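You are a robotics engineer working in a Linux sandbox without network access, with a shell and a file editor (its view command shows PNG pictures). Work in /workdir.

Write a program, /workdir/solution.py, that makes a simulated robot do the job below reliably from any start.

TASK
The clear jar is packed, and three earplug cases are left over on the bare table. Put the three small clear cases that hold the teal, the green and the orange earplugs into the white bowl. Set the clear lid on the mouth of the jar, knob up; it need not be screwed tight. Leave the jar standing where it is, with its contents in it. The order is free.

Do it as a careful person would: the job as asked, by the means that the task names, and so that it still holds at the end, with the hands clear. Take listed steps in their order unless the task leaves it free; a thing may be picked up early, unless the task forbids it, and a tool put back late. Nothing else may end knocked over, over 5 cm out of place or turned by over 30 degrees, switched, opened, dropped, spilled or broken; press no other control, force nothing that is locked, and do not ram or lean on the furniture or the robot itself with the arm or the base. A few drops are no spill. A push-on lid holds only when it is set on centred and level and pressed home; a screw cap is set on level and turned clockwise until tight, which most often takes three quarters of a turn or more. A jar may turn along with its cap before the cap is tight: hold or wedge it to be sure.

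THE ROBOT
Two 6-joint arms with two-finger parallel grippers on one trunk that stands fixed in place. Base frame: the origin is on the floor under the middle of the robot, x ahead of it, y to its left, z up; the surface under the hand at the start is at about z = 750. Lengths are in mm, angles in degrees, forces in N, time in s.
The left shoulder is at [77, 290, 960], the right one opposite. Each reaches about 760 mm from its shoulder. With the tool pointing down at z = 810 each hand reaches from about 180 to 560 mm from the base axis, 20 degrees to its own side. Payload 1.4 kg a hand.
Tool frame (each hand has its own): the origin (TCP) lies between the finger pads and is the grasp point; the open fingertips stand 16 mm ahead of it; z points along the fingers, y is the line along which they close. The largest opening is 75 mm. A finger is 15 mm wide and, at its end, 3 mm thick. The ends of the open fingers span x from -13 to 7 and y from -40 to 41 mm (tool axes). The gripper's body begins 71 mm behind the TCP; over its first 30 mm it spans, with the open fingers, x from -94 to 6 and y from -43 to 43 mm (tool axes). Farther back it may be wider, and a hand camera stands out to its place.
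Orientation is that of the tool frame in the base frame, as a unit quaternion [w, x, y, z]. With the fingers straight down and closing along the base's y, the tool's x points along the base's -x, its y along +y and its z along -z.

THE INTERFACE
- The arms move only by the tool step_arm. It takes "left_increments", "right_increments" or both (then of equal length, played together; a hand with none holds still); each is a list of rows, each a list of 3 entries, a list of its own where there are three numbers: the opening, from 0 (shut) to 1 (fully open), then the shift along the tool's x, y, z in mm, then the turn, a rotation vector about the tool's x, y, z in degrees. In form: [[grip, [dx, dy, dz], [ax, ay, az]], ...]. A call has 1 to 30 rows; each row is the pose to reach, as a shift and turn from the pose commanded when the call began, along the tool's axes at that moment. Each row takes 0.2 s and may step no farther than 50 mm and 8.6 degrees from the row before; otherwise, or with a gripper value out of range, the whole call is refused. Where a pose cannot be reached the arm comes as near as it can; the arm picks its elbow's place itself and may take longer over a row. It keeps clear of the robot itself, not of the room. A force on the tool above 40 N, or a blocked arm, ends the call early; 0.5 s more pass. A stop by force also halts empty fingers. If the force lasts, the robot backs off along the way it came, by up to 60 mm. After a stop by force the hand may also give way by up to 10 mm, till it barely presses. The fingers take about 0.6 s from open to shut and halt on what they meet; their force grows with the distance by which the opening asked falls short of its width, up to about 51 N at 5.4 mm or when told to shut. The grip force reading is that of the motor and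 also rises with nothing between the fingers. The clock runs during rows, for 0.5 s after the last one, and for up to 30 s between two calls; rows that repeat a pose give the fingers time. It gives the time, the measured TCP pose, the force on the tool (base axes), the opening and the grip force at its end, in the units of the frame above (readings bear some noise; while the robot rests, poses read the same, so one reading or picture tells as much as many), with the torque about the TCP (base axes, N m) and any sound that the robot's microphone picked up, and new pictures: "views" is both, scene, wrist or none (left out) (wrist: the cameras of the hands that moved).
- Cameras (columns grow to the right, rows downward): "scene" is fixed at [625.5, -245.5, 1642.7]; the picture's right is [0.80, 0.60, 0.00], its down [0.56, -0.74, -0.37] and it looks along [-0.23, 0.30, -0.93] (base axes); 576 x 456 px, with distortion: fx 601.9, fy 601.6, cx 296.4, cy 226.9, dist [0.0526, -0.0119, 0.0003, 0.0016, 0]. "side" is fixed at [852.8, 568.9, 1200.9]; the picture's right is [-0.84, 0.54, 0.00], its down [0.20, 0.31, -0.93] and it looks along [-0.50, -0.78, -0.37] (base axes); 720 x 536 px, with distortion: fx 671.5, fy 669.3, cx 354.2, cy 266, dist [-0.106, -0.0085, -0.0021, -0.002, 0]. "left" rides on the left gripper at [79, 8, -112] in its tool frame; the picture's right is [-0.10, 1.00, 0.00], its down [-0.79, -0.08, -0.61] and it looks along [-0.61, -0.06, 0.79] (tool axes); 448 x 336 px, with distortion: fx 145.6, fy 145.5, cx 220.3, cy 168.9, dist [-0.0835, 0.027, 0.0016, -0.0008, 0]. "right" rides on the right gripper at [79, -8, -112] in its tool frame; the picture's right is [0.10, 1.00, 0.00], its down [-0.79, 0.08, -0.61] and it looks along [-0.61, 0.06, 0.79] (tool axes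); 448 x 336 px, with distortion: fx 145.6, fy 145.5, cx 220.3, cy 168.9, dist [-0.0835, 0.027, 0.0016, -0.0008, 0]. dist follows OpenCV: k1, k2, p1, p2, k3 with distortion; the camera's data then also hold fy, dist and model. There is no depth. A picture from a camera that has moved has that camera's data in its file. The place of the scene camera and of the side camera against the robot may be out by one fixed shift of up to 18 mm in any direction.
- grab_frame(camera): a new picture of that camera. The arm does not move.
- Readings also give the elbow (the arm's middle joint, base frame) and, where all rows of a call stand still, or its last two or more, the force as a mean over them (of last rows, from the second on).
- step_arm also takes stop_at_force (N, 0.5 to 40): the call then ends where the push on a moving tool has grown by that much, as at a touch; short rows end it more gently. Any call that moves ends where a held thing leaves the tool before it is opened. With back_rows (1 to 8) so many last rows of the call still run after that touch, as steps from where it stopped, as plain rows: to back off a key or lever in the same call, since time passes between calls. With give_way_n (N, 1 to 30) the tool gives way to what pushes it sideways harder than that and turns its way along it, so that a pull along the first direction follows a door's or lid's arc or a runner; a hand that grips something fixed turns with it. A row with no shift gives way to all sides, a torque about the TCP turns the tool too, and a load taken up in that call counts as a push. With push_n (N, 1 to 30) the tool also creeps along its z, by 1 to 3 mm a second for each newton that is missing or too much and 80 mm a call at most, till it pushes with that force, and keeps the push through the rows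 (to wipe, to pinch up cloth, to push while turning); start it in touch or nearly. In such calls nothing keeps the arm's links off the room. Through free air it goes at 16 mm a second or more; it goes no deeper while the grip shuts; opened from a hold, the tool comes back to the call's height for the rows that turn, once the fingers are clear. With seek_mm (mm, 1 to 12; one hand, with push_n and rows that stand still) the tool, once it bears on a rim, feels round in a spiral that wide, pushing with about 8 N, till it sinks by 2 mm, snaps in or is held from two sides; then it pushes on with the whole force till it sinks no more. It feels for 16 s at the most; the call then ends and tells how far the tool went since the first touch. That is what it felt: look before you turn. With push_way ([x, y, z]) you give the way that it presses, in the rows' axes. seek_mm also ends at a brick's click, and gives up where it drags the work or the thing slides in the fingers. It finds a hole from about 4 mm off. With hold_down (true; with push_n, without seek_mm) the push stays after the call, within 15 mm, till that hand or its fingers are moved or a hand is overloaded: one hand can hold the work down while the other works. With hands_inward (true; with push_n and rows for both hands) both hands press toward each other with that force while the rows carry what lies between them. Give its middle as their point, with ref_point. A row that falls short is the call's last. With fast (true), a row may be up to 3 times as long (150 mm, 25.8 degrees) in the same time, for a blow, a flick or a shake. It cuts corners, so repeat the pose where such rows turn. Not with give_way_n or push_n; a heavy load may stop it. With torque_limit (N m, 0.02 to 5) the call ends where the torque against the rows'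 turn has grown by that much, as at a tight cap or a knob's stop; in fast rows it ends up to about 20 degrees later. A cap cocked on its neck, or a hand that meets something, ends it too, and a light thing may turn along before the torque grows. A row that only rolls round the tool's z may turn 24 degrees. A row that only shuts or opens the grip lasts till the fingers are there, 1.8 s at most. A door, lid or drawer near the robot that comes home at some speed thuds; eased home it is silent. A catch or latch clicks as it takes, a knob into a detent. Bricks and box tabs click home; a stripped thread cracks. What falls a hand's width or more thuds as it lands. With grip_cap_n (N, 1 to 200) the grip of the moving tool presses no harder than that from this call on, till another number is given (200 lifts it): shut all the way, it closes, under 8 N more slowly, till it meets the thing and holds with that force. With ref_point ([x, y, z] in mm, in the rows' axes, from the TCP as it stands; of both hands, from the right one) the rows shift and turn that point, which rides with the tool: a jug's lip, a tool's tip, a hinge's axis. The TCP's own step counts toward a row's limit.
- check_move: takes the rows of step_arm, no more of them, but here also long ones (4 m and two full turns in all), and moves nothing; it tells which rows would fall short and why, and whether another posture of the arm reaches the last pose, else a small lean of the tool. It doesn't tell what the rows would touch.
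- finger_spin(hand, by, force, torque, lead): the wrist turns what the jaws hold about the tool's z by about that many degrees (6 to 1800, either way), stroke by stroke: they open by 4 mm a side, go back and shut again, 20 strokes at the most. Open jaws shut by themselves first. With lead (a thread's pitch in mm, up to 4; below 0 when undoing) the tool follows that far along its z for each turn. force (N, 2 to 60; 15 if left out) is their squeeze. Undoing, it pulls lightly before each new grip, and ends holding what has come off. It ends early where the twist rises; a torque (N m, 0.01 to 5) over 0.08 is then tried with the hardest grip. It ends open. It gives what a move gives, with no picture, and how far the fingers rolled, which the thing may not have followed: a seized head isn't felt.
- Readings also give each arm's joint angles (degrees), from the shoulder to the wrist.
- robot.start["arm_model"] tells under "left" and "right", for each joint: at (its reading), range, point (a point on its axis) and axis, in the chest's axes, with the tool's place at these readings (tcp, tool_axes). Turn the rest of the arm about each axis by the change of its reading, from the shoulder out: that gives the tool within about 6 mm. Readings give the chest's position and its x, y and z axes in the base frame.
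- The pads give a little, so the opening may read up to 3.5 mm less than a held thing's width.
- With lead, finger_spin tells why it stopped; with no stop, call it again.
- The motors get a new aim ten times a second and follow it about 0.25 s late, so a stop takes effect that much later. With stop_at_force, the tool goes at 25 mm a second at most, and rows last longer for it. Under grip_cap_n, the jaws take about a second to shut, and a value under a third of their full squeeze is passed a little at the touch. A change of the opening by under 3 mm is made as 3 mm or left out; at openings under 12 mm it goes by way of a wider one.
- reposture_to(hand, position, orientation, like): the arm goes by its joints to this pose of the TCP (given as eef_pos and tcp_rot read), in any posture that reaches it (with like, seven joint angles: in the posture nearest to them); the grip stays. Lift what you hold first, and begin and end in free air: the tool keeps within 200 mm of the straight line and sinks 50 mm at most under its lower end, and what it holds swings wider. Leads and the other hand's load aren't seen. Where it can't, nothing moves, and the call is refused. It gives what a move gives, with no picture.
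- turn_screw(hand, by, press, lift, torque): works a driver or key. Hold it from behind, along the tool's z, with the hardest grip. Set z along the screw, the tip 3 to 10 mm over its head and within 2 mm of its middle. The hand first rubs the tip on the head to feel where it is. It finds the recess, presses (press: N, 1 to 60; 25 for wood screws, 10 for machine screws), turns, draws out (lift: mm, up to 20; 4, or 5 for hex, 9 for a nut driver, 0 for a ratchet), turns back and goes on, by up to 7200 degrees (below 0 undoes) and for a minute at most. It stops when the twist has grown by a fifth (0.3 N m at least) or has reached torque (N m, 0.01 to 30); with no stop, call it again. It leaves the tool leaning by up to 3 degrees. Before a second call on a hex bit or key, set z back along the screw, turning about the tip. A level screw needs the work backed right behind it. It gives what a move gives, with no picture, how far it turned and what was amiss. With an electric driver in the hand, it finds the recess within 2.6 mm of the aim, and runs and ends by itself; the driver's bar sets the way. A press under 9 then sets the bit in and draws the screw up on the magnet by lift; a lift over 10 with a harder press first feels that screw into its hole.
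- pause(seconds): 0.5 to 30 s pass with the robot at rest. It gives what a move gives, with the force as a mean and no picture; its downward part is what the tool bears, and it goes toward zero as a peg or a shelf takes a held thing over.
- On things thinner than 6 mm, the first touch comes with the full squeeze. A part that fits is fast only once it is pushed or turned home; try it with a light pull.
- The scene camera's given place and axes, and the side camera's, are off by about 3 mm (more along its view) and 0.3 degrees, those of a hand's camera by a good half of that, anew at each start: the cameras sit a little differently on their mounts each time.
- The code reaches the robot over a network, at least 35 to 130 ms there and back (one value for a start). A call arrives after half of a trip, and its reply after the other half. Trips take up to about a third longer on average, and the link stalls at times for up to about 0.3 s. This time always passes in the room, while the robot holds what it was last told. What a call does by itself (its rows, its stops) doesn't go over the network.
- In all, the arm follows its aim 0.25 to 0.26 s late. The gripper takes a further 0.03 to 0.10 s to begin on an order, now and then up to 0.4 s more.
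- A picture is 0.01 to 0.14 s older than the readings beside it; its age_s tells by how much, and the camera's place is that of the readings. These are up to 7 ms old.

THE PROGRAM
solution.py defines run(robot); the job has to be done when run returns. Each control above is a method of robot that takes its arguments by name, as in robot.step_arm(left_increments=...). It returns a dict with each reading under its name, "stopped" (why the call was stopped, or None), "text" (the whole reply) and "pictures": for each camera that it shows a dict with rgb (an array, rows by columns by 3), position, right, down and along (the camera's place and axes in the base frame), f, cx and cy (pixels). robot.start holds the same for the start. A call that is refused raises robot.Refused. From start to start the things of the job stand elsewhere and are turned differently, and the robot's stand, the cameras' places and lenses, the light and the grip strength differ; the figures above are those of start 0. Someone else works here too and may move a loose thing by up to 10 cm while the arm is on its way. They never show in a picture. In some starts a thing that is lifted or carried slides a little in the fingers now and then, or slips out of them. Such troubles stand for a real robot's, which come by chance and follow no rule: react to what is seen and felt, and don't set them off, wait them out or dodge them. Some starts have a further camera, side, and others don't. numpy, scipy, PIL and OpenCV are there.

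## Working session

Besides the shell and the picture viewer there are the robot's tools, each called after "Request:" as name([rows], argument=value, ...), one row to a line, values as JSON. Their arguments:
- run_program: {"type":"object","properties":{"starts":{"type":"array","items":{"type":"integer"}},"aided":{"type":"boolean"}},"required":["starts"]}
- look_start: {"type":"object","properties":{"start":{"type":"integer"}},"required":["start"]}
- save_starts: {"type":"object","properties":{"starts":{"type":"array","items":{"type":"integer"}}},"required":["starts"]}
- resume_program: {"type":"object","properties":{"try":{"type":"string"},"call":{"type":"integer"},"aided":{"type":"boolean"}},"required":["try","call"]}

Start 0 reads:
clock: 0.0
left_eef_pos: [307.3, 128.6, 988.2]
left_tcp_rot: [0.003, 0.002, 1.0, -0.007]
left_wrist_force: [-0.4, -0.1, -0.4]
left_ft_torque: [0.01, 0.02, -0.01]
left_opening: 75.0
left_grip_force: 0.1
left_joint angles: [30.2, 13.9, 0.0, 87.0, 78.4, 89.4, 30.0]
left_elbow: [132.0, 257.9, 1216.0]
right_eef_pos: [294.0, -155.7, 987.4]
right_tcp_rot: [0.0, -0.001, 1.0, 0.004]
right_wrist_force: [0.0, 0.2, 0.7]
right_ft_torque: [-0.02, -0.03, -0.02]
right_opening: 75.0
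right_grip_force: 0.0
right_joint angles: [27.2, 8.7, 0.0, 93.5, 77.5, 89.5, 27.1]
right_elbow: [113.0, -272.9, 1221.1]
chest position: [-0.1, -0.1, 960.0]
chest axes: [[1.0, -0.0004, 0.0], [0.0004, 1.0, 0.0], [0.0, 0.0, 1.0]]
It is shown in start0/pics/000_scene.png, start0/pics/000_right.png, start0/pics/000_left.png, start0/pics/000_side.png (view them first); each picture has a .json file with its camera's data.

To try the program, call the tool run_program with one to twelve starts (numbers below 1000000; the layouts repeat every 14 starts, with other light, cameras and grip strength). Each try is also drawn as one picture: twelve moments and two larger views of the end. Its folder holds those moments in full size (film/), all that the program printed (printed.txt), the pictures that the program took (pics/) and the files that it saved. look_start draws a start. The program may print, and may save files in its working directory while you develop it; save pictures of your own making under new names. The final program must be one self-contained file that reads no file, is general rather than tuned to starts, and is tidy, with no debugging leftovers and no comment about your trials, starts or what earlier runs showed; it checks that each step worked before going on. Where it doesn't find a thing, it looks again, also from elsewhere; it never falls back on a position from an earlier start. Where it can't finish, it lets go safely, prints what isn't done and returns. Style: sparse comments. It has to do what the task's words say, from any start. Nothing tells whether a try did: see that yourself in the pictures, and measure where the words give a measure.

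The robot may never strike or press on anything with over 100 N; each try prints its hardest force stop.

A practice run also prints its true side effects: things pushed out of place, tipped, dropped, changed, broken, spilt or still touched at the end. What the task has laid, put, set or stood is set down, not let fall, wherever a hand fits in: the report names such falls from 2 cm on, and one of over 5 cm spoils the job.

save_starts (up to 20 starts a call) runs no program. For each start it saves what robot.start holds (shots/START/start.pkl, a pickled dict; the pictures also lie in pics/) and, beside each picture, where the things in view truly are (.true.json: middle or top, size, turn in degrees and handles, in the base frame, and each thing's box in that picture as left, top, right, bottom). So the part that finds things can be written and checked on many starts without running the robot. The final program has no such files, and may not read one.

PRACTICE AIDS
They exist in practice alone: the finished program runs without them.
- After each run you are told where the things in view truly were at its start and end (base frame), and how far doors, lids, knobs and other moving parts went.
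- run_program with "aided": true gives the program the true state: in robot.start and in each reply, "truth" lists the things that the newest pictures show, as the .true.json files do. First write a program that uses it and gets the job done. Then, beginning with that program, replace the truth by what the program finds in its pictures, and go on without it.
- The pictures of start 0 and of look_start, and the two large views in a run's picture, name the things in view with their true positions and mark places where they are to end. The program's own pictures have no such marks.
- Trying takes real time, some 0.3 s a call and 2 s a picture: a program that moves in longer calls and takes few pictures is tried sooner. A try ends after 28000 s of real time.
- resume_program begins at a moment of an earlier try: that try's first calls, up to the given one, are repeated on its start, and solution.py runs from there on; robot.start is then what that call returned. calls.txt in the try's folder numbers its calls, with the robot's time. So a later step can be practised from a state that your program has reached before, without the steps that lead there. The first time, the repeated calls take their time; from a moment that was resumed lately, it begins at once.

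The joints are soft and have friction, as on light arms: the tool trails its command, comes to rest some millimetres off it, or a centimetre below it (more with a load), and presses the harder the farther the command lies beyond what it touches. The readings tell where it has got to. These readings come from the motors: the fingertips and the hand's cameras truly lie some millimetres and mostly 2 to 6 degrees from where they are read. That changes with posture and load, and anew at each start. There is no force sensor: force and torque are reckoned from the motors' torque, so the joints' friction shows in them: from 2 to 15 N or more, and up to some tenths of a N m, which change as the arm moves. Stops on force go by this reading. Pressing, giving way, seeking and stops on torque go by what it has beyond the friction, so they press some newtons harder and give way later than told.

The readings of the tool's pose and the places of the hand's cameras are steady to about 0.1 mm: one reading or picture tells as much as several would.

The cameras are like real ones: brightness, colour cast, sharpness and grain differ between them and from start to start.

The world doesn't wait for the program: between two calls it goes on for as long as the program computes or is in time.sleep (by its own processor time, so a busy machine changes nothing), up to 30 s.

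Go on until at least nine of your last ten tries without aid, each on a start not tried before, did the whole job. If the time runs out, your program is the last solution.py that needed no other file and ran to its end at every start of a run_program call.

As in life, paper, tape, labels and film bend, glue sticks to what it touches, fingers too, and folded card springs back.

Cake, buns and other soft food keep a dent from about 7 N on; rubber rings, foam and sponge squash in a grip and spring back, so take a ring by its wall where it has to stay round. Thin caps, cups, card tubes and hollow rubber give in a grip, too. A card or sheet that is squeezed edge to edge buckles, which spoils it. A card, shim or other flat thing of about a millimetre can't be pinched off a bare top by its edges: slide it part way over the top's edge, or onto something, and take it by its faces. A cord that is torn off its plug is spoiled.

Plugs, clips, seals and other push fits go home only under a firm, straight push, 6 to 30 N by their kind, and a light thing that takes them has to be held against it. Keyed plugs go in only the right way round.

```bash
cd /workdir; ls -laR . | head -60; cat start0/pics/*.json; nproc; free -g; python3 -c "import cv2, scipy, numpy; print(cv2.__version__, scipy.__version__, numpy.__version__)"; pip list 2>/dev/null
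```

```text
.:
total 16
drwxr-xr-x  4 agent agent 4096 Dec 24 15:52 .
drwxr-xr-x 22 root  root  4096 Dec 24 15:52 ..
drwxr-xr-x  2 agent agent 4096 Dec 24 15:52 pics
drwxr-xr-x  3 agent agent 4096 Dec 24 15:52 start0

./pics:
total 8
drwxr-xr-x 2 agent agent 4096 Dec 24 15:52 .
drwxr-xr-x 4 agent agent 4096 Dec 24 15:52 ..

./start0:
total 12
drwxr-xr-x 3 agent agent 4096 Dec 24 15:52 .
drwxr-xr-x 4 agent agent 4096 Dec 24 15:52 ..
drwxr-xr-x 2 agent agent 4096 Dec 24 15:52 pics

./start0/pics:
total 1220
drwxr-xr-x 2 agent agent   4096 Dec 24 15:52 .
drwxr-xr-x 3 agent agent   4096 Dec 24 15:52 ..
-rw-r--r-- 1 agent agent    274 Jan  1  1970 000_left.json
-rw-r--r-- 1 agent agent 186838 Jan  1  1970 000_left.png
-rw-r--r-- 1 agent agent    273 Jan  1  1970 000_right.json
-rw-r--r-- 1 agent agent 209966 Jan  1  1970 000_right.png
-rw-r--r-- 1 agent agent    274 Jan  1  1970 000_scene.json
-rw-r--r-- 1 agent agent 335591 Jan  1  1970 000_scene.png
-rw-r--r-- 1 agent agent    275 Jan  1  1970 000_side.json
-rw-r--r-- 1 agent agent 485237 Jan  1  1970 000_side.png
{"position": [228.6, 138.4, 1099.9], "right": [0.1009, 0.9948, -0.0144], "down": [0.784, -0.0707, 0.6167], "along": [0.6125, -0.0735, -0.787], "f": 145.6, "cx": 220.3, "cy": 168.9, "fy": 145.5, "dist": [-0.0835, 0.027, 0.0016, -0.0008, 0], "model": "radial", "age_s": 0.084}{"position": [214.8, -164.7, 1099.1], "right": [-0.0993, 0.995, 0.0087], "down": [0.787, 0.0732, 0.6126], "along": [0.6089, 0.0677, -0.7903], "f": 145.6, "cx": 220.3, "cy": 168.9, "fy": 145.5, "dist": [-0.0835, 0.027, 0.0016, -0.0008, 0], "model": "radial", "age_s": 0.104}{"position": [625.5, -245.5, 1642.7], "right": [0.7964, 0.6047, 0.0], "down": [0.5607, -0.7385, -0.3744], "along": [-0.2264, 0.2982, -0.9273], "f": 601.9, "cx": 296.4, "cy": 226.9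, "fy": 601.6, "dist": [0.0526, -0.0119, 0.0003, 0.0016, 0], "model": "radial", "age_s": 0.107}{"position": [852.8, 568.9, 1200.9], "right": [-0.8405, 0.5419, 0.0], "down": [0.2001, 0.3104, -0.9293], "along": [-0.5036, -0.7811, -0.3693], "f": 671.5, "cx": 354.2, "cy": 266.0, "fy": 669.3, "dist": [-0.106, -0.0085, -0.0021, -0.002, 0], "model": "radial", "age_s": 0.089}2
               total        used        free      shared  buff/cache   available
Mem:               3           0           3           0           0           3
Swap:              0           0           0
4.12.0 1.16.1 2.3.5
```

View /workdir/start0/pics/000_scene.png

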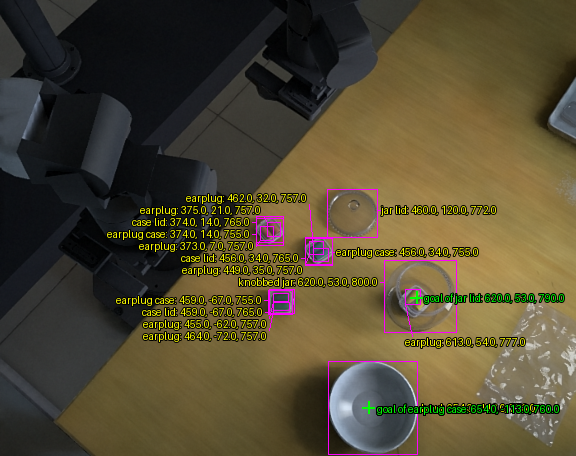

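View /workdir/start0/pics/000_side.png

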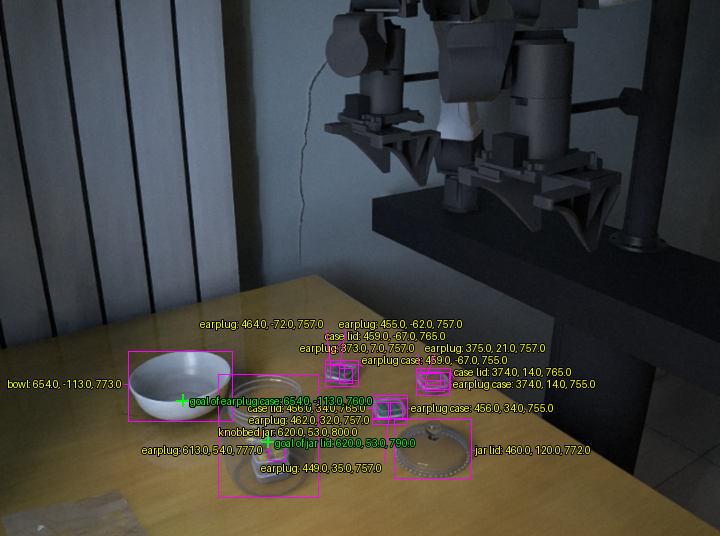

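View /workdir/start0/pics/000_left.png

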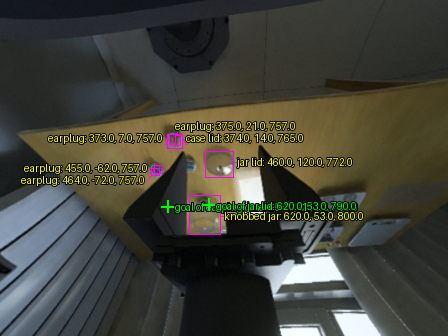

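View /workdir/start0/pics/000_right.png

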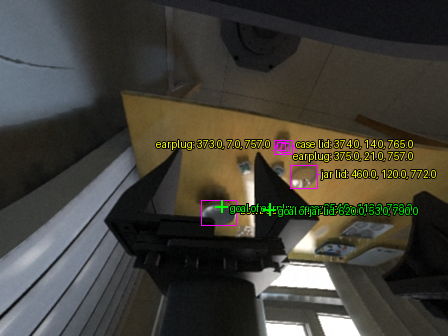

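Request:
save_starts(starts=[0,1,2,3,4,5,6,7,8,9,10,11,12,13,14,15,16,17,18,19])

```text
shots/0: start.pkl, pics/000_scene.true.json, pics/000_right.true.json, pics/000_left.true.json, pics/000_side.true.json
shots/1: start.pkl, pics/000_scene.true.json, pics/000_right.true.json, pics/000_left.true.json, pics/000_side.true.json
shots/2: start.pkl, pics/000_scene.true.json, pics/000_right.true.json, pics/000_left.true.json, pics/000_side.true.json
shots/3: start.pkl, pics/000_scene.true.json, pics/000_right.true.json, pics/000_left.true.json, pics/000_side.true.json
shots/4: start.pkl, pics/000_scene.true.json, pics/000_right.true.json, pics/000_left.true.json, pics/000_side.true.json
shots/5: start.pkl, pics/000_scene.true.json, pics/000_right.true.json, pics/000_left.true.json, pics/000_side.true.json
shots/6: start.pkl, pics/000_scene.true.json, pics/000_right.true.json, pics/000_left.true.json, pics/000_side.true.json
shots/7: start.pkl, pics/000_scene.true.json, pics/000_right.true.json, pics/000_left.true.json, pics/000_side.true.json
shots/8: start.pkl, pics/000_scene.true.json, pics/000_right.true.json, pics/000_left.true.json, pics/000_side.true.json
shots/9: start.pkl, pics/000_scene.true.json, pics/000_right.true.json, pics/000_left.true.json, pics/000_side.true.json
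shots/10: start.pkl, pics/000_scene.true.json, pics/000_right.true.json, pics/000_left.true.json, pics/000_side.true.json
shots/11: start.pkl, pics/000_scene.true.json, pics/000_right.true.json, pics/000_left.true.json, pics/000_side.true.json
shots/12: start.pkl, pics/000_scene.true.json, pics/000_right.true.json, pics/000_left.true.json, pics/000_side.true.json
shots/13: start.pkl, pics/000_scene.true.json, pics/000_right.true.json, pics/000_left.true.json, pics/000_side.true.json
shots/14: start.pkl, pics/000_scene.true.json, pics/000_right.true.json, pics/000_left.true.json, pics/000_side.true.json
shots/15: start.pkl, pics/000_scene.true.json, pics/000_right.true.json, pics/000_left.true.json, pics/000_side.true.json
shots/16: start.pkl, pics/000_scene.true.json, pics/000_right.true.json, pics/000_left.true.json, pics/000_side.true.json
shots/17: start.pkl, pics/000_scene.true.json, pics/000_right.true.json, pics/000_left.true.json, pics/000_side.true.json
shots/18: start.pkl, pics/000_scene.true.json, pics/000_right.true.json, pics/000_left.true.json, pics/000_side.true.json
shots/19: start.pkl, pics/000_scene.true.json, pics/000_right.true.json, pics/000_left.true.json, pics/000_side.true.json
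```

```bash
cd /workdir; ls shots/0 shots/0/pics; cat shots/0/pics/000_scene.true.json; echo; python3 -c "
import pickle
d=pickle.load(open('shots/0/start.pkl','rb'))
for k,v in d.items():
    if k=='pictures':
        for c,p in v.items():
            print(c,{a:(b.shape if a=='rgb' else b) for a,b in p.items()})
    else: print(k,':',v)
"
```

```text
shots/0:
pics
start.pkl

shots/0/pics:
000_left.json
000_left.png
000_left.true.json
000_right.json
000_right.png
000_right.true.json
000_scene.json
000_scene.png
000_scene.true.json
000_side.json
000_side.png
000_side.true.json
{"time_s": 0.0, "things": [{"name": "earplug case", "centre": [456.0, 34.0, 755.0], "size": [35.0, 35.0, 10.0], "yaw": -19.0, "tilt": 0, "foot_top_z": [750.0, 760.0], "box": [305, 238, 332, 265]}, {"name": "bowl", "centre": [654.0, -113.0, 773.0], "size": [120.0, 117.0, 46.0], "yaw": 10.0, "tilt": 0, "foot_top_z": [750.0, 796.0], "box": [328, 361, 417, 454]}, {"name": "earplug case", "centre": [459.0, -67.0, 755.0], "size": [35.0, 35.0, 10.0], "yaw": 125.0, "tilt": 0, "foot_top_z": [750.0, 760.0], "box": [268, 290, 292, 314]}, {"name": "earplug case", "centre": [374.0, 14.0, 755.0], "size": [35.0, 35.0, 10.0], "yaw": -106.0, "tilt": 0, "foot_top_z": [750.0, 760.0], "box": [256, 218, 283, 245]}, {"name": "jar lid", "centre": [460.0, 120.0, 772.0], "size": [79.0, 79.0, 44.0], "yaw": 180.0, "tilt": 0, "foot_top_z": [750.0, 794.0], "box": [327, 189, 377, 237]}, {"name": "knobbed jar", "centre": [620.0, 53.0, 800.0], "size": [99.0, 99.0, 100.0], "yaw": -12.0, "tilt": 0, "foot_top_z": [750.0, 850.0], "box": [384, 260, 456, 332]}, {"name": "case lid", "centre": [374.0, 14.0, 765.0], "handles": [[356.0, 19.0, 762.0]], "moves": "turns", "axis": [0.27, 0.96, 0.0], "pivot": [391.0, 9.0, 760.0], "now": -0.0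, "shut_open": [0.0, 170.0], "box": [256, 216, 283, 242]}, {"name": "earplug", "centre": [375.0, 21.0, 757.0], "size": [24.0, 11.0, 11.0], "yaw": 167.0, "tilt": 1, "foot_top_z": [752.0, 763.0], "box": [267, 222, 280, 236]}, {"name": "earplug", "centre": [373.0, 7.0, 757.0], "size": [24.0, 11.0, 11.0], "yaw": -13.0, "tilt": 1, "foot_top_z": [752.0, 763.0], "box": [260, 226, 273, 240]}, {"name": "case lid", "centre": [456.0, 34.0, 765.0], "handles": [[450.0, 16.0, 762.0]], "moves": "turns", "axis": [-0.94, 0.33, 0.0], "pivot": [462.0, 51.0, 760.0], "now": -0.0, "shut_open": [0.0, 170.0], "box": [305, 237, 332, 264]}, {"name": "earplug", "centre": [449.0, 35.0, 757.0], "size": [24.0, 11.0, 11.0], "yaw": -106.0, "tilt": 1, "foot_top_z": [752.0, 763.0], "box": [309, 241, 323, 254]}, {"name": "case lid", "centre": [459.0, -67.0, 765.0], "handles": [[474.0, -57.0, 762.0]], "moves": "turns", "axis": [0.57, -0.82, 0.0], "pivot": [444.0, -77.0, 760.0], "now": -0.0, "shut_open": [0.0, 170.0], "box": [269, 289, 294, 313]}, {"name": "earplug", "centre": [462.0, 32.0, 757.0], "size": [24.0, 11.0, 11.0], "yaw": 74.0, "tilt": 1, "foot_top_z": [752.0, 763.0], "box": [313, 248, 328, 261]}, {"name": "earplug", "centre": [455.0, -62.0, 757.0], "size": [24.0, 11.0, 11.0], "yaw": -142.0, "tilt": 1, "foot_top_z": [752.0, 763.0], "box": [273, 293, 288, 301]}, {"name": "earplug", "centre": [464.0, -72.0, 757.0], "size": [24.0, 11.0, 11.0], "yaw": 38.0, "tilt": 1, "foot_top_z": [752.0, 763.0], "box": [273, 302, 289, 310]}, {"name": "earplug", "centre": [613.0, 54.0, 777.0], "corners": [[614.0, 41.0, 776.0], [619.0, 63.0, 777.0], [608.0, 64.0, 777.0], [608.0, 42.0, 777.0]], "top_z": 783.0, "box": [405, 289, 420, 304]}]}
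stopped : None
text : clock: 0.0
left_eef_pos: [307.3, 128.6, 988.2]
left_tcp_rot: [0.003, 0.002, 1.0, -0.007]
left_wrist_force: [-0.4, -0.1, -0.4]
left_ft_torque: [0.01, 0.02, -0.01]
left_opening: 75.0
left_grip_force: 0.1
left_joint angles: [30.2, 13.9, 0.0, 87.0, 78.4, 89.4, 30.0]
left_elbow: [132.0, 257.9, 1216.0]
right_eef_pos: [294.0, -155.7, 987.4]
right_tcp_rot: [0.0, -0.001, 1.0, 0.004]
right_wrist_force: [0.0, 0.2, 0.7]
right_ft_torque: [-0.02, -0.03, -0.02]
right_opening: 75.0
right_grip_force: 0.0
right_joint angles: [27.2, 8.7, 0.0, 93.5, 77.5, 89.5, 27.1]
right_elbow: [113.0, -272.9, 1221.1]
chest position: [-0.1, -0.1, 960.0]
chest axes: [[1.0, -0.0004, 0.0], [0.0004, 1.0, 0.0], [0.0, 0.0, 1.0]]
clock : 0.0
left_eef_pos : [307.3, 128.6, 988.2]
left_tcp_rot : [0.003, 0.002, 1.0, -0.007]
left_wrist_force : [-0.4, -0.1, -0.4]
left_ft_torque : [0.01, 0.02, -0.01]
left_opening : 75.0
left_grip_force : 0.1
left_joint angles : [30.2, 13.9, 0.0, 87.0, 78.4, 89.4, 30.0]
left_elbow : [132.0, 257.9, 1216.0]
right_eef_pos : [294.0, -155.7, 987.4]
right_tcp_rot : [0.0, -0.001, 1.0, 0.004]
right_wrist_force : [0.0, 0.2, 0.7]
right_ft_torque : [-0.02, -0.03, -0.02]
right_opening : 75.0
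right_grip_force : 0.0
right_joint angles : [27.2, 8.7, 0.0, 93.5, 77.5, 89.5, 27.1]
right_elbow : [113.0, -272.9, 1221.1]
chest position : [-0.1, -0.1, 960.0]
chest axes : [[1.0, -0.0004, 0.0], [0.0004, 1.0, 0.0], [0.0, 0.0, 1.0]]
scene {'position': array([ 625.5, -245.5, 1642.7]), 'right': array([0.7964, 0.6047, 0.    ]), 'down': array([ 0.5607, -0.7385, -0.3744]), 'along': array([-0.2264,  0.2982, -0.9273]), 'f': 601.9, 'cx': 296.4, 'cy': 226.9, 'fy': 601.6, 'dist': array([ 0.0526, -0.0119,  0.0003,  0.0016,  0.    ]), 'model': 'radial', 'age_s': 0.107, 'rgb': (456, 576, 3)}
right {'position': array([ 214.8, -164.7, 1099.1]), 'right': array([-0.0993,  0.995 ,  0.0087]), 'down': array([0.787 , 0.0732, 0.6126]), 'along': array([ 0.6089,  0.0677, -0.7903]), 'f': 145.6, 'cx': 220.3, 'cy': 168.9, 'fy': 145.5, 'dist': array([-0.0835,  0.027 ,  0.0016, -0.0008,  0.    ]), 'model': 'radial', 'age_s': 0.104, 'rgb': (336, 448, 3)}
left {'position': array([ 228.6,  138.4, 1099.9]), 'right': array([ 0.1009,  0.9948, -0.0144]), 'down': array([ 0.784 , -0.0707,  0.6167]), 'along': array([ 0.6125, -0.0735, -0.787 ]), 'f': 145.6, 'cx': 220.3, 'cy': 168.9, 'fy': 145.5, 'dist': array([-0.0835,  0.027 ,  0.0016, -0.0008,  0.    ]), 'model': 'radial', 'age_s': 0.084, 'rgb': (336, 448, 3)}
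side {'position': array([ 852.8,  568.9, 1200.9]), 'right': array([-0.8405,  0.5419,  0.    ]), 'down': array([ 0.2001,  0.3104, -0.9293]), 'along': array([-0.5036, -0.7811, -0.3693]), 'f': 671.5, 'cx': 354.2, 'cy': 266.0, 'fy': 669.3, 'dist': array([-0.106 , -0.0085, -0.0021, -0.002 ,  0.    ]), 'model': 'radial', 'age_s': 0.089, 'rgb': (536, 720, 3)}
arm_model : {'left': {'at': [30.2, 13.87, 0.0, 87.04, 78.43, 89.44, 30.0], 'range': [[-148.0, 173.0], [-88.0, 118.0], [0.0, 0.0], [2.0, 175.0], [-88.0, 88.0], [2.0, 178.0], [-118.0, 118.0]], 'point': [[60.0, 300.0, -40.9], [77.3, 289.9, 0.0], [77.3, 289.9, 0.0], [132.0, 258.1, 256.3], [349.7, 131.4, 268.8], [384.6, 111.1, 195.3], [350.6, 130.5, 159.6]], 'axis': [[0.0, 0.0, -1.0], [0.503, 0.8643, 0.0], [0.0, 0.0, 0.0], [0.503, 0.8643, 0.0], [0.503, 0.8643, 0.0], [0.8642, -0.5029, 0.0115], [-0.005, 0.0142, 0.9999]], 'slides': [False, False, False, False, False, False, False], 'tcp': [307.3, 128.8, 28.3], 'tool_axes': [[-1.0, 0.0035, -0.0051], [0.0036, 0.9999, -0.0141], [0.005, -0.0142, -0.9999]]}, 'right': {'at': [27.18, 8.72, 0.0, 93.47, 77.53, 89.53, 27.11], 'range': [[-148.0, 173.0], [-88.0, 118.0], [0.0, 0.0], [2.0, 175.0], [-88.0, 88.0], [2.0, 178.0], [-118.0, 118.0]], 'point': [[60.0, -300.0, -40.9], [77.8, -290.8, 0.0], [77.8, -290.8, 0.0], [113.4, -272.6, 260.9], [337.7, -157.4, 267.9], [373.2, -139.2, 194.1], [338.0, -156.9, 158.6]], 'axis': [[0.0, 0.0, 1.0], [-0.4568, 0.8896, 0.0], [0.0, 0.0, 0.0], [-0.4568, 0.8896, 0.0], [-0.4568, 0.8896, 0.0], [-0.8896, -0.4568, -0.0049], [0.0006, 0.0096, -1.0]], 'slides': [False, False, False, False, False, False, False], 'tcp': [294.1, -155.7, 27.5], 'tool_axes': [[-1.0, -0.0014, -0.0006], [-0.0014, 1.0, 0.0096], [0.0006, 0.0096, -1.0]]}}
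```

```bash
cd /workdir; cat > summ.py <<'E'
import pickle,json,sys,os,numpy as np
for s in map(int,sys.argv[1:]):
    d=pickle.load(open(f'shots/{s}/start.pkl','rb'))
    P=d['pictures']
    print('==',s,list(P),'L',d['left_eef_pos'],'R',d['right_eef_pos'],'scene',P['scene']['position'],P['scene']['along'],P['scene']['f'],P['scene']['rgb'].shape, 'side', P['side']['position'] if 'side' in P else None, 'wf',P['left']['f'],P['left']['rgb'].shape)
    seen=set()
    for c in P:
        for t in json.load(open(f'shots/{s}/pics/000_{c}.true.json'))['things']:
            k=(t['name'],tuple(t['centre']))
            if k in seen or t['name'] in('earplug','case lid'): continue
            seen.add(k)
            print('   ',c,t['name'],t['centre'],t.get('size'),t.get('yaw'),t.get('foot_top_z'))
E
python3 summ.py $(seq 0 19)
```

```text
== 0 ['scene', 'right', 'left', 'side'] L [307.3, 128.6, 988.2] R [294.0, -155.7, 987.4] scene [ 625.5 -245.5 1642.7] [-0.2264  0.2982 -0.9273] 601.9 (456, 576, 3) side [ 852.8  568.9 1200.9] wf 145.6 (336, 448, 3)
    scene earplug case [456.0, 34.0, 755.0] [35.0, 35.0, 10.0] -19.0 [750.0, 760.0]
    scene bowl [654.0, -113.0, 773.0] [120.0, 117.0, 46.0] 10.0 [750.0, 796.0]
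    scene earplug case [459.0, -67.0, 755.0] [35.0, 35.0, 10.0] 125.0 [750.0, 760.0]
    scene earplug case [374.0, 14.0, 755.0] [35.0, 35.0, 10.0] -106.0 [750.0, 760.0]
    scene jar lid [460.0, 120.0, 772.0] [79.0, 79.0, 44.0] 180.0 [750.0, 794.0]
    scene knobbed jar [620.0, 53.0, 800.0] [99.0, 99.0, 100.0] -12.0 [750.0, 850.0]
== 1 ['scene', 'right', 'left', 'side'] L [269.5, 48.4, 1011.8] R [277.5, -183.6, 1026.1] scene [ 557.6 -233.  1681.3] [-0.2124  0.2485 -0.9451] 576.1 (456, 576, 3) side [ 720.9  887.2 1373. ] wf 145.6 (336, 448, 3)
    scene earplug case [420.0, -72.0, 755.0] [35.0, 35.0, 10.0] 170.0 [750.0, 760.0]
    scene bowl [535.0, -209.0, 773.0] [120.0, 117.0, 46.0] -59.0 [750.0, 796.0]
    scene earplug case [345.0, -104.0, 755.0] [35.0, 35.0, 10.0] 170.0 [750.0, 760.0]
    scene earplug case [307.0, -48.0, 755.0] [35.0, 35.0, 10.0] 98.0 [750.0, 760.0]
    scene jar lid [410.0, 70.0, 772.0] [79.0, 79.0, 44.0] 180.0 [750.0, 794.0]
    scene knobbed jar [578.0, 25.0, 800.0] [99.0, 99.0, 100.0] -77.0 [750.0, 850.0]
== 2 ['scene', 'right', 'left', 'side'] L [306.2, 133.4, 987.8] R [261.8, -78.2, 1016.7] scene [ 396.2 -161.2 2087.3] [ 0.0117  0.1466 -0.9891] 613.2 (456, 576, 3) side [ -66.3  631.9 1155.7] wf 145.6 (336, 448, 3)
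    scene earplug case [433.0, 63.0, 755.0] [35.0, 35.0, 10.0] -107.0 [750.0, 760.0]
    scene bowl [699.0, -96.0, 773.0] [120.0, 117.0, 46.0] 78.0 [750.0, 796.0]
    scene earplug case [456.0, -27.0, 755.0] [35.0, 35.0, 10.0] 80.0 [750.0, 760.0]
    scene earplug case [324.0, 80.0, 755.0] [35.0, 35.0, 10.0] -1.0 [750.0, 760.0]
    scene jar lid [460.0, 170.0, 772.0] [79.0, 79.0, 44.0] 180.0 [750.0, 794.0]
    scene knobbed jar [618.0, 105.0, 800.0] [99.0, 99.0, 100.0] 28.0 [750.0, 850.0]
== 3 ['scene', 'right', 'left', 'side'] L [302.1, 140.9, 988.3] R [305.7, -127.7, 987.8] scene [ 5.9670e+02 -1.0000e-01  1.6518e+03] [-0.3171 -0.0519 -0.947 ] 482.0 (456, 576, 3) side [ 299.   721.1 1058.6] wf 145.6 (336, 448, 3)
    scene earplug case [446.0, 13.0, 755.0] [35.0, 35.0, 10.0] -128.0 [750.0, 760.0]
    scene bowl [554.0, -122.0, 773.0] [120.0, 117.0, 46.0] -27.0 [750.0, 796.0]
    scene earplug case [389.0, -81.0, 755.0] [35.0, 35.0, 10.0] 13.0 [750.0, 760.0]
    scene earplug case [313.0, -22.0, 755.0] [35.0, 35.0, 10.0] 153.0 [750.0, 760.0]
    scene jar lid [410.0, 120.0, 772.0] [79.0, 79.0, 44.0] 180.0 [750.0, 794.0]
    scene knobbed jar [542.0, 69.0, 800.0] [99.0, 99.0, 100.0] 6.0 [750.0, 850.0]
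== 4 ['scene', 'right', 'left', 'side'] L [262.0, 74.5, 986.9] R [290.5, -163.3, 1028.6] scene [ 812.2 -114.  1998.8] [-0.3656  0.027  -0.9304] 613.2 (456, 576, 3) side [ 756.5  534.5 1221.3] wf 145.6 (336, 448, 3)
    scene earplug case [403.0, -27.0, 755.0] [35.0, 35.0, 10.0] -34.0 [750.0, 760.0]
    scene bowl [615.0, -267.0, 773.0] [120.0, 117.0, 46.0] -14.0 [750.0, 796.0]
    scene earplug case [406.0, -158.0, 755.0] [35.0, 35.0, 10.0] 98.0 [750.0, 760.0]
    scene earplug case [308.0, -67.0, 755.0] [35.0, 35.0, 10.0] 17.0 [750.0, 760.0]
    scene jar lid [410.0, 70.0, 772.0] [79.0, 79.0, 44.0] 180.0 [750.0, 794.0]
    scene knobbed jar [566.0, 63.0, 800.0] [99.0, 99.0, 100.0] -35.0 [750.0, 850.0]
== 5 ['scene', 'right', 'left', 'side'] L [266.9, 60.5, 987.9] R [333.1, -211.9, 988.0] scene [ 433.2  -96.2 2072. ] [-0.084   0.0731 -0.9938] 613.2 (456, 576, 3) side [ 878.1  417.8 1146.1] wf 145.6 (336, 448, 3)
    scene earplug case [360.0, -28.0, 755.0] [35.0, 35.0, 10.0] 21.0 [750.0, 760.0]
    scene bowl [510.0, -187.0, 773.0] [120.0, 117.0, 46.0] -110.0 [750.0, 796.0]
    scene earplug case [318.0, -110.0, 755.0] [35.0, 35.0, 10.0] -134.0 [750.0, 760.0]
    scene earplug case [250.0, -30.0, 755.0] [35.0, 35.0, 10.0] 104.0 [750.0, 760.0]
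    scene jar lid [360.0, 70.0, 772.0] [79.0, 79.0, 44.0] 180.0 [750.0, 794.0]
    scene knobbed jar [529.0, 30.0, 800.0] [99.0, 99.0, 100.0] 60.0 [750.0, 850.0]
== 6 ['scene', 'right', 'left', 'side'] L [318.0, 105.8, 988.5] R [257.6, -97.6, 1030.1] scene [ 567.7 -146.1 1649.4] [-0.2578  0.2146 -0.942 ] 561.3 (456, 576, 3) side [1024.5   41.4 1243.1] wf 145.6 (336, 448, 3)
    scene earplug case [433.0, 13.0, 755.0] [35.0, 35.0, 10.0] -150.0 [750.0, 760.0]
    scene bowl [532.0, -135.0, 773.0] [120.0, 117.0, 46.0] 150.0 [750.0, 796.0]
    scene earplug case [404.0, -58.0, 755.0] [35.0, 35.0, 10.0] 108.0 [750.0, 760.0]
    scene earplug case [303.0, 4.0, 755.0] [35.0, 35.0, 10.0] 160.0 [750.0, 760.0]
    scene jar lid [410.0, 120.0, 772.0] [79.0, 79.0, 44.0] 180.0 [750.0, 794.0]
    scene knobbed jar [566.0, 39.0, 800.0] [99.0, 99.0, 100.0] -97.0 [750.0, 850.0]
== 7 ['scene', 'right', 'left', 'side'] L [294.1, 156.2, 987.5] R [312.8, -118.4, 987.8] scene [ 489.6   -2.3 1737.9] [-0.1024 -0.0852 -0.9911] 497.6 (456, 576, 3) side [  -8.8  650.1 1065.4] wf 145.6 (336, 448, 3)
    scene earplug case [442.0, 2.0, 755.0] [35.0, 35.0, 10.0] 45.0 [750.0, 760.0]
    scene bowl [646.0, -168.0, 773.0] [120.0, 117.0, 46.0] -160.0 [750.0, 796.0]
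    scene earplug case [403.0, -56.0, 755.0] [35.0, 35.0, 10.0] 78.0 [750.0, 760.0]
    scene earplug case [293.0, 16.0, 755.0] [35.0, 35.0, 10.0] 117.0 [750.0, 760.0]
    scene jar lid [410.0, 120.0, 772.0] [79.0, 79.0, 44.0] 180.0 [750.0, 794.0]
    scene knobbed jar [578.0, 85.0, 800.0] [99.0, 99.0, 100.0] -178.0 [750.0, 850.0]
== 8 ['scene', 'right', 'left', 'side'] L [294.9, 154.1, 988.1] R [266.8, -61.8, 987.9] scene [ 484.2   39.7 1690.4] [-0.1516  0.0636 -0.9864] 528.7 (456, 576, 3) side [  86.3  761.7 1063.5] wf 145.6 (336, 448, 3)
    scene earplug case [447.0, 79.0, 755.0] [35.0, 35.0, 10.0] 120.0 [750.0, 760.0]
    scene bowl [553.0, -31.0, 773.0] [120.0, 117.0, 46.0] -178.0 [750.0, 796.0]
    scene earplug case [435.0, -33.0, 755.0] [35.0, 35.0, 10.0] -115.0 [750.0, 760.0]
    scene earplug case [318.0, 46.0, 755.0] [35.0, 35.0, 10.0] 163.0 [750.0, 760.0]
    scene jar lid [410.0, 170.0, 772.0] [79.0, 79.0, 44.0] 180.0 [750.0, 794.0]
    scene knobbed jar [579.0, 150.0, 800.0] [99.0, 99.0, 100.0] 95.0 [750.0, 850.0]
== 9 ['scene', 'right', 'left', 'side'] L [281.3, 178.1, 1008.1] R [266.4, -55.3, 988.7] scene [ 521.5   47.  1679.7] [-0.2128 -0.1026 -0.9717] 455.4 (456, 576, 3) side [1002.6 -258.8 1146.1] wf 145.6 (336, 448, 3)
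    scene earplug case [349.0, 77.0, 755.0] [35.0, 35.0, 10.0] -4.0 [750.0, 760.0]
    scene bowl [532.0, -106.0, 773.0] [120.0, 117.0, 46.0] 118.0 [750.0, 796.0]
    scene earplug case [323.0, -14.0, 755.0] [35.0, 35.0, 10.0] -165.0 [750.0, 760.0]
    scene earplug case [263.0, 45.0, 755.0] [35.0, 35.0, 10.0] 3.0 [750.0, 760.0]
    scene jar lid [360.0, 170.0, 772.0] [79.0, 79.0, 44.0] 180.0 [750.0, 794.0]
    scene knobbed jar [527.0, 145.0, 800.0] [99.0, 99.0, 100.0] -87.0 [750.0, 850.0]
== 10 ['scene', 'right', 'left', 'side'] L [300.3, 143.3, 988.1] R [260.3, -84.5, 987.7] scene [ 490.8   12.6 1752.9] [-0.0734  0.0543 -0.9958] 478.2 (456, 576, 3) side [1026.   486.3 1170.7] wf 145.6 (336, 448, 3)
    scene earplug case [382.0, 102.0, 755.0] [35.0, 35.0, 10.0] 88.0 [750.0, 760.0]
    scene bowl [603.0, -133.0, 773.0] [120.0, 117.0, 46.0] 93.0 [750.0, 796.0]
    scene earplug case [409.0, -27.0, 755.0] [35.0, 35.0, 10.0] 141.0 [750.0, 760.0]
    scene earplug case [333.0, 45.0, 755.0] [35.0, 35.0, 10.0] -153.0 [750.0, 760.0]
    scene jar lid [460.0, 170.0, 772.0] [79.0, 79.0, 44.0] 180.0 [750.0, 794.0]
    scene knobbed jar [612.0, 197.0, 800.0] [99.0, 99.0, 100.0] -121.0 [750.0, 850.0]
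== 11 ['scene', 'right', 'left', 'side'] L [313.0, 112.9, 988.4] R [254.5, -94.2, 1015.0] scene [ 507.4  -23.1 1743.9] [-0.1408 -0.0619 -0.9881] 487.0 (456, 576, 3) side [ 469.7  746.9 1162.3] wf 145.6 (336, 448, 3)
    scene earplug case [451.0, -26.0, 755.0] [35.0, 35.0, 10.0] -133.0 [750.0, 760.0]
    scene bowl [669.0, -140.0, 773.0] [120.0, 117.0, 46.0] -169.0 [750.0, 796.0]
    scene earplug case [419.0, -114.0, 755.0] [35.0, 35.0, 10.0] -142.0 [750.0, 760.0]
    scene earplug case [294.0, 19.0, 755.0] [35.0, 35.0, 10.0] -118.0 [750.0, 760.0]
    scene jar lid [410.0, 70.0, 772.0] [79.0, 79.0, 44.0] 180.0 [750.0, 794.0]
    scene knobbed jar [578.0, 96.0, 800.0] [99.0, 99.0, 100.0] 173.0 [750.0, 850.0]
== 12 ['scene', 'right', 'left', 'side'] L [295.1, 152.5, 987.7] R [295.5, -153.7, 988.0] scene [ 364.4 -119.  1721.5] [ 0.0415  0.1703 -0.9845] 530.5 (456, 576, 3) side [1064.9 -355.7 1108.3] wf 145.6 (336, 448, 3)
    scene earplug case [450.0, 27.0, 755.0] [35.0, 35.0, 10.0] 138.0 [750.0, 760.0]
    scene bowl [570.0, -201.0, 773.0] [120.0, 117.0, 46.0] -112.0 [750.0, 796.0]
    scene earplug case [410.0, -60.0, 755.0] [35.0, 35.0, 10.0] -85.0 [750.0, 760.0]
    scene earplug case [324.0, 5.0, 755.0] [35.0, 35.0, 10.0] 90.0 [750.0, 760.0]
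    scene jar lid [410.0, 120.0, 772.0] [79.0, 79.0, 44.0] 180.0 [750.0, 794.0]
    scene knobbed jar [575.0, 81.0, 800.0] [99.0, 99.0, 100.0] -102.0 [750.0, 850.0]
== 13 ['scene', 'right', 'left', 'side'] L [254.5, 96.8, 1009.0] R [304.7, -137.0, 1014.9] scene [ 653.7 -211.9 1683. ] [-0.2919  0.2427 -0.9251] 508.1 (456, 576, 3) side [1028.7  273.5 1197.3] wf 145.6 (336, 448, 3)
    scene earplug case [376.0, -31.0, 755.0] [35.0, 35.0, 10.0] -89.0 [750.0, 760.0]
    scene bowl [578.0, -225.0, 773.0] [120.0, 117.0, 46.0] 60.0 [750.0, 796.0]
    scene earplug case [386.0, -115.0, 755.0] [35.0, 35.0, 10.0] 18.0 [750.0, 760.0]
    scene earplug case [292.0, -20.0, 755.0] [35.0, 35.0, 10.0] -158.0 [750.0, 760.0]
    scene jar lid [410.0, 70.0, 772.0] [79.0, 79.0, 44.0] 180.0 [750.0, 794.0]
    scene knobbed jar [585.0, 65.0, 800.0] [99.0, 99.0, 100.0] 162.0 [750.0, 850.0]
== 14 ['scene', 'right', 'left', 'side'] L [302.3, 143.3, 987.9] R [255.2, -100.2, 1019.8] scene [ 535.5   66.6 1695.7] [-0.0974 -0.1325 -0.9864] 563.6 (456, 576, 3) side [ 549.5  687.8 1230.6] wf 145.6 (336, 448, 3)
    scene earplug case [456.0, 34.0, 755.0] [35.0, 35.0, 10.0] -19.0 [750.0, 760.0]
    scene bowl [654.0, -113.0, 773.0] [120.0, 117.0, 46.0] 10.0 [750.0, 796.0]
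    scene earplug case [459.0, -67.0, 755.0] [35.0, 35.0, 10.0] 125.0 [750.0, 760.0]
    scene earplug case [374.0, 14.0, 755.0] [35.0, 35.0, 10.0] -106.0 [750.0, 760.0]
    scene jar lid [460.0, 120.0, 772.0] [79.0, 79.0, 44.0] 180.0 [750.0, 794.0]
    scene knobbed jar [620.0, 53.0, 800.0] [99.0, 99.0, 100.0] -12.0 [750.0, 850.0]
== 15 ['scene', 'right', 'left', 'side'] L [262.0, 81.5, 987.8] R [290.9, -162.4, 987.3] scene [ 470.6    9.1 1707.3] [-0.0875 -0.1182 -0.9891] 529.5 (456, 576, 3) side [ 132.2  620.2 1185.5] wf 145.6 (336, 448, 3)
    scene earplug case [420.0, -72.0, 755.0] [35.0, 35.0, 10.0] 170.0 [750.0, 760.0]
    scene bowl [535.0, -209.0, 773.0] [120.0, 117.0, 46.0] -59.0 [750.0, 796.0]
    scene earplug case [345.0, -104.0, 755.0] [35.0, 35.0, 10.0] 170.0 [750.0, 760.0]
    scene earplug case [307.0, -48.0, 755.0] [35.0, 35.0, 10.0] 98.0 [750.0, 760.0]
    scene jar lid [410.0, 70.0, 772.0] [79.0, 79.0, 44.0] 180.0 [750.0, 794.0]
    scene knobbed jar [578.0, 25.0, 800.0] [99.0, 99.0, 100.0] -77.0 [750.0, 850.0]
== 16 ['scene', 'right', 'left', 'side'] L [303.4, 141.7, 987.6] R [309.9, -122.9, 988.6] scene [ 506.5  -61.5 1743.3] [-0.0646  0.1138 -0.9914] 534.0 (456, 576, 3) side [ 728.5  734.1 1175.7] wf 145.6 (336, 448, 3)
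    scene earplug case [433.0, 63.0, 755.0] [35.0, 35.0, 10.0] -107.0 [750.0, 760.0]
    scene bowl [699.0, -96.0, 773.0] [120.0, 117.0, 46.0] 78.0 [750.0, 796.0]
    scene earplug case [456.0, -27.0, 755.0] [35.0, 35.0, 10.0] 80.0 [750.0, 760.0]
    scene earplug case [324.0, 80.0, 755.0] [35.0, 35.0, 10.0] -1.0 [750.0, 760.0]
    scene jar lid [460.0, 170.0, 772.0] [79.0, 79.0, 44.0] 180.0 [750.0, 794.0]
    scene knobbed jar [618.0, 105.0, 800.0] [99.0, 99.0, 100.0] 28.0 [750.0, 850.0]
== 17 ['scene', 'right', 'left', 'side'] L [315.3, 107.3, 988.6] R [307.9, -126.1, 988.0] scene [ 639.9   14.  1634.6] [-0.363  -0.0791 -0.9284] 486.4 (456, 576, 3) side [ 107.1  680.2 1072.3] wf 145.6 (336, 448, 3)
    scene earplug case [446.0, 13.0, 755.0] [35.0, 35.0, 10.0] -128.0 [750.0, 760.0]
    scene bowl [554.0, -122.0, 773.0] [120.0, 117.0, 46.0] -27.0 [750.0, 796.0]
    scene earplug case [389.0, -81.0, 755.0] [35.0, 35.0, 10.0] 13.0 [750.0, 760.0]
    scene earplug case [313.0, -22.0, 755.0] [35.0, 35.0, 10.0] 153.0 [750.0, 760.0]
    scene jar lid [410.0, 120.0, 772.0] [79.0, 79.0, 44.0] 180.0 [750.0, 794.0]
    scene knobbed jar [542.0, 69.0, 800.0] [99.0, 99.0, 100.0] 6.0 [750.0, 850.0]
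== 18 ['scene', 'right', 'left', 'side'] L [265.6, 59.7, 987.3] R [291.9, -162.3, 987.8] scene [ 616.5  -27.2 2057.4] [-0.1746 -0.078  -0.9816] 613.2 (456, 576, 3) side [ 878.2  455.6 1196.1] wf 145.6 (336, 448, 3)
    scene earplug case [403.0, -27.0, 755.0] [35.0, 35.0, 10.0] -34.0 [750.0, 760.0]
    scene bowl [615.0, -267.0, 773.0] [120.0, 117.0, 46.0] -14.0 [750.0, 796.0]
    scene earplug case [406.0, -158.0, 755.0] [35.0, 35.0, 10.0] 98.0 [750.0, 760.0]
    scene earplug case [308.0, -67.0, 755.0] [35.0, 35.0, 10.0] 17.0 [750.0, 760.0]
    scene jar lid [410.0, 70.0, 772.0] [79.0, 79.0, 44.0] 180.0 [750.0, 794.0]
    scene knobbed jar [566.0, 63.0, 800.0] [99.0, 99.0, 100.0] -35.0 [750.0, 850.0]
== 19 ['scene', 'right', 'left', 'side'] L [308.7, 126.4, 987.7] R [300.6, -144.0, 987.6] scene [ 130.6  -28.1 2063.7] [ 0.1461  0.0163 -0.9891] 613.2 (456, 576, 3) side [ 119.2  683.5 1068. ] wf 145.6 (336, 448, 3)
    scene earplug case [360.0, -28.0, 755.0] [35.0, 35.0, 10.0] 21.0 [750.0, 760.0]
    scene bowl [510.0, -187.0, 773.0] [120.0, 117.0, 46.0] -110.0 [750.0, 796.0]
    scene earplug case [318.0, -110.0, 755.0] [35.0, 35.0, 10.0] -134.0 [750.0, 760.0]
    scene earplug case [250.0, -30.0, 755.0] [35.0, 35.0, 10.0] 104.0 [750.0, 760.0]
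    scene jar lid [360.0, 70.0, 772.0] [79.0, 79.0, 44.0] 180.0 [750.0, 794.0]
    scene knobbed jar [529.0, 30.0, 800.0] [99.0, 99.0, 100.0] 60.0 [750.0, 850.0]
```

```bash
cd /workdir; mkdir -p v; cat > mont.py <<'E'
import cv2,numpy as np,pickle
def mont(ims,cols,w=None):
    if w: ims=[cv2.resize(i,(w,int(i.shape[0]*w/i.shape[1])),interpolation=cv2.INTER_AREA if w<i.shape[1] else cv2.INTER_CUBIC) for i in ims]
    H=max(i.shape[0] for i in ims);W=max(i.shape[1] for i in ims)
    rows=(len(ims)+cols-1)//cols
    o=np.zeros((H*rows,W*cols,3),np.uint8)
    for k,i in enumerate(ims):
        o[k//cols*H:k//cols*H+i.shape[0],k%cols*W:k%cols*W+i.shape[1]]=i
    return o
def load(s): return pickle.load(open(f'/workdir/shots/{s}/start.pkl','rb'))
def save(n,im): cv2.imwrite('/workdir/v/'+n+'.png',im[...,::-1])
E
python3 -c "
from mont import *
save('a',mont([load(s)['pictures']['scene']['rgb'] for s in range(0,9)],3))
save('b',mont([load(s)['pictures']['scene']['rgb'] for s in range(9,18)],3))
"
```

```text
(no output)
```

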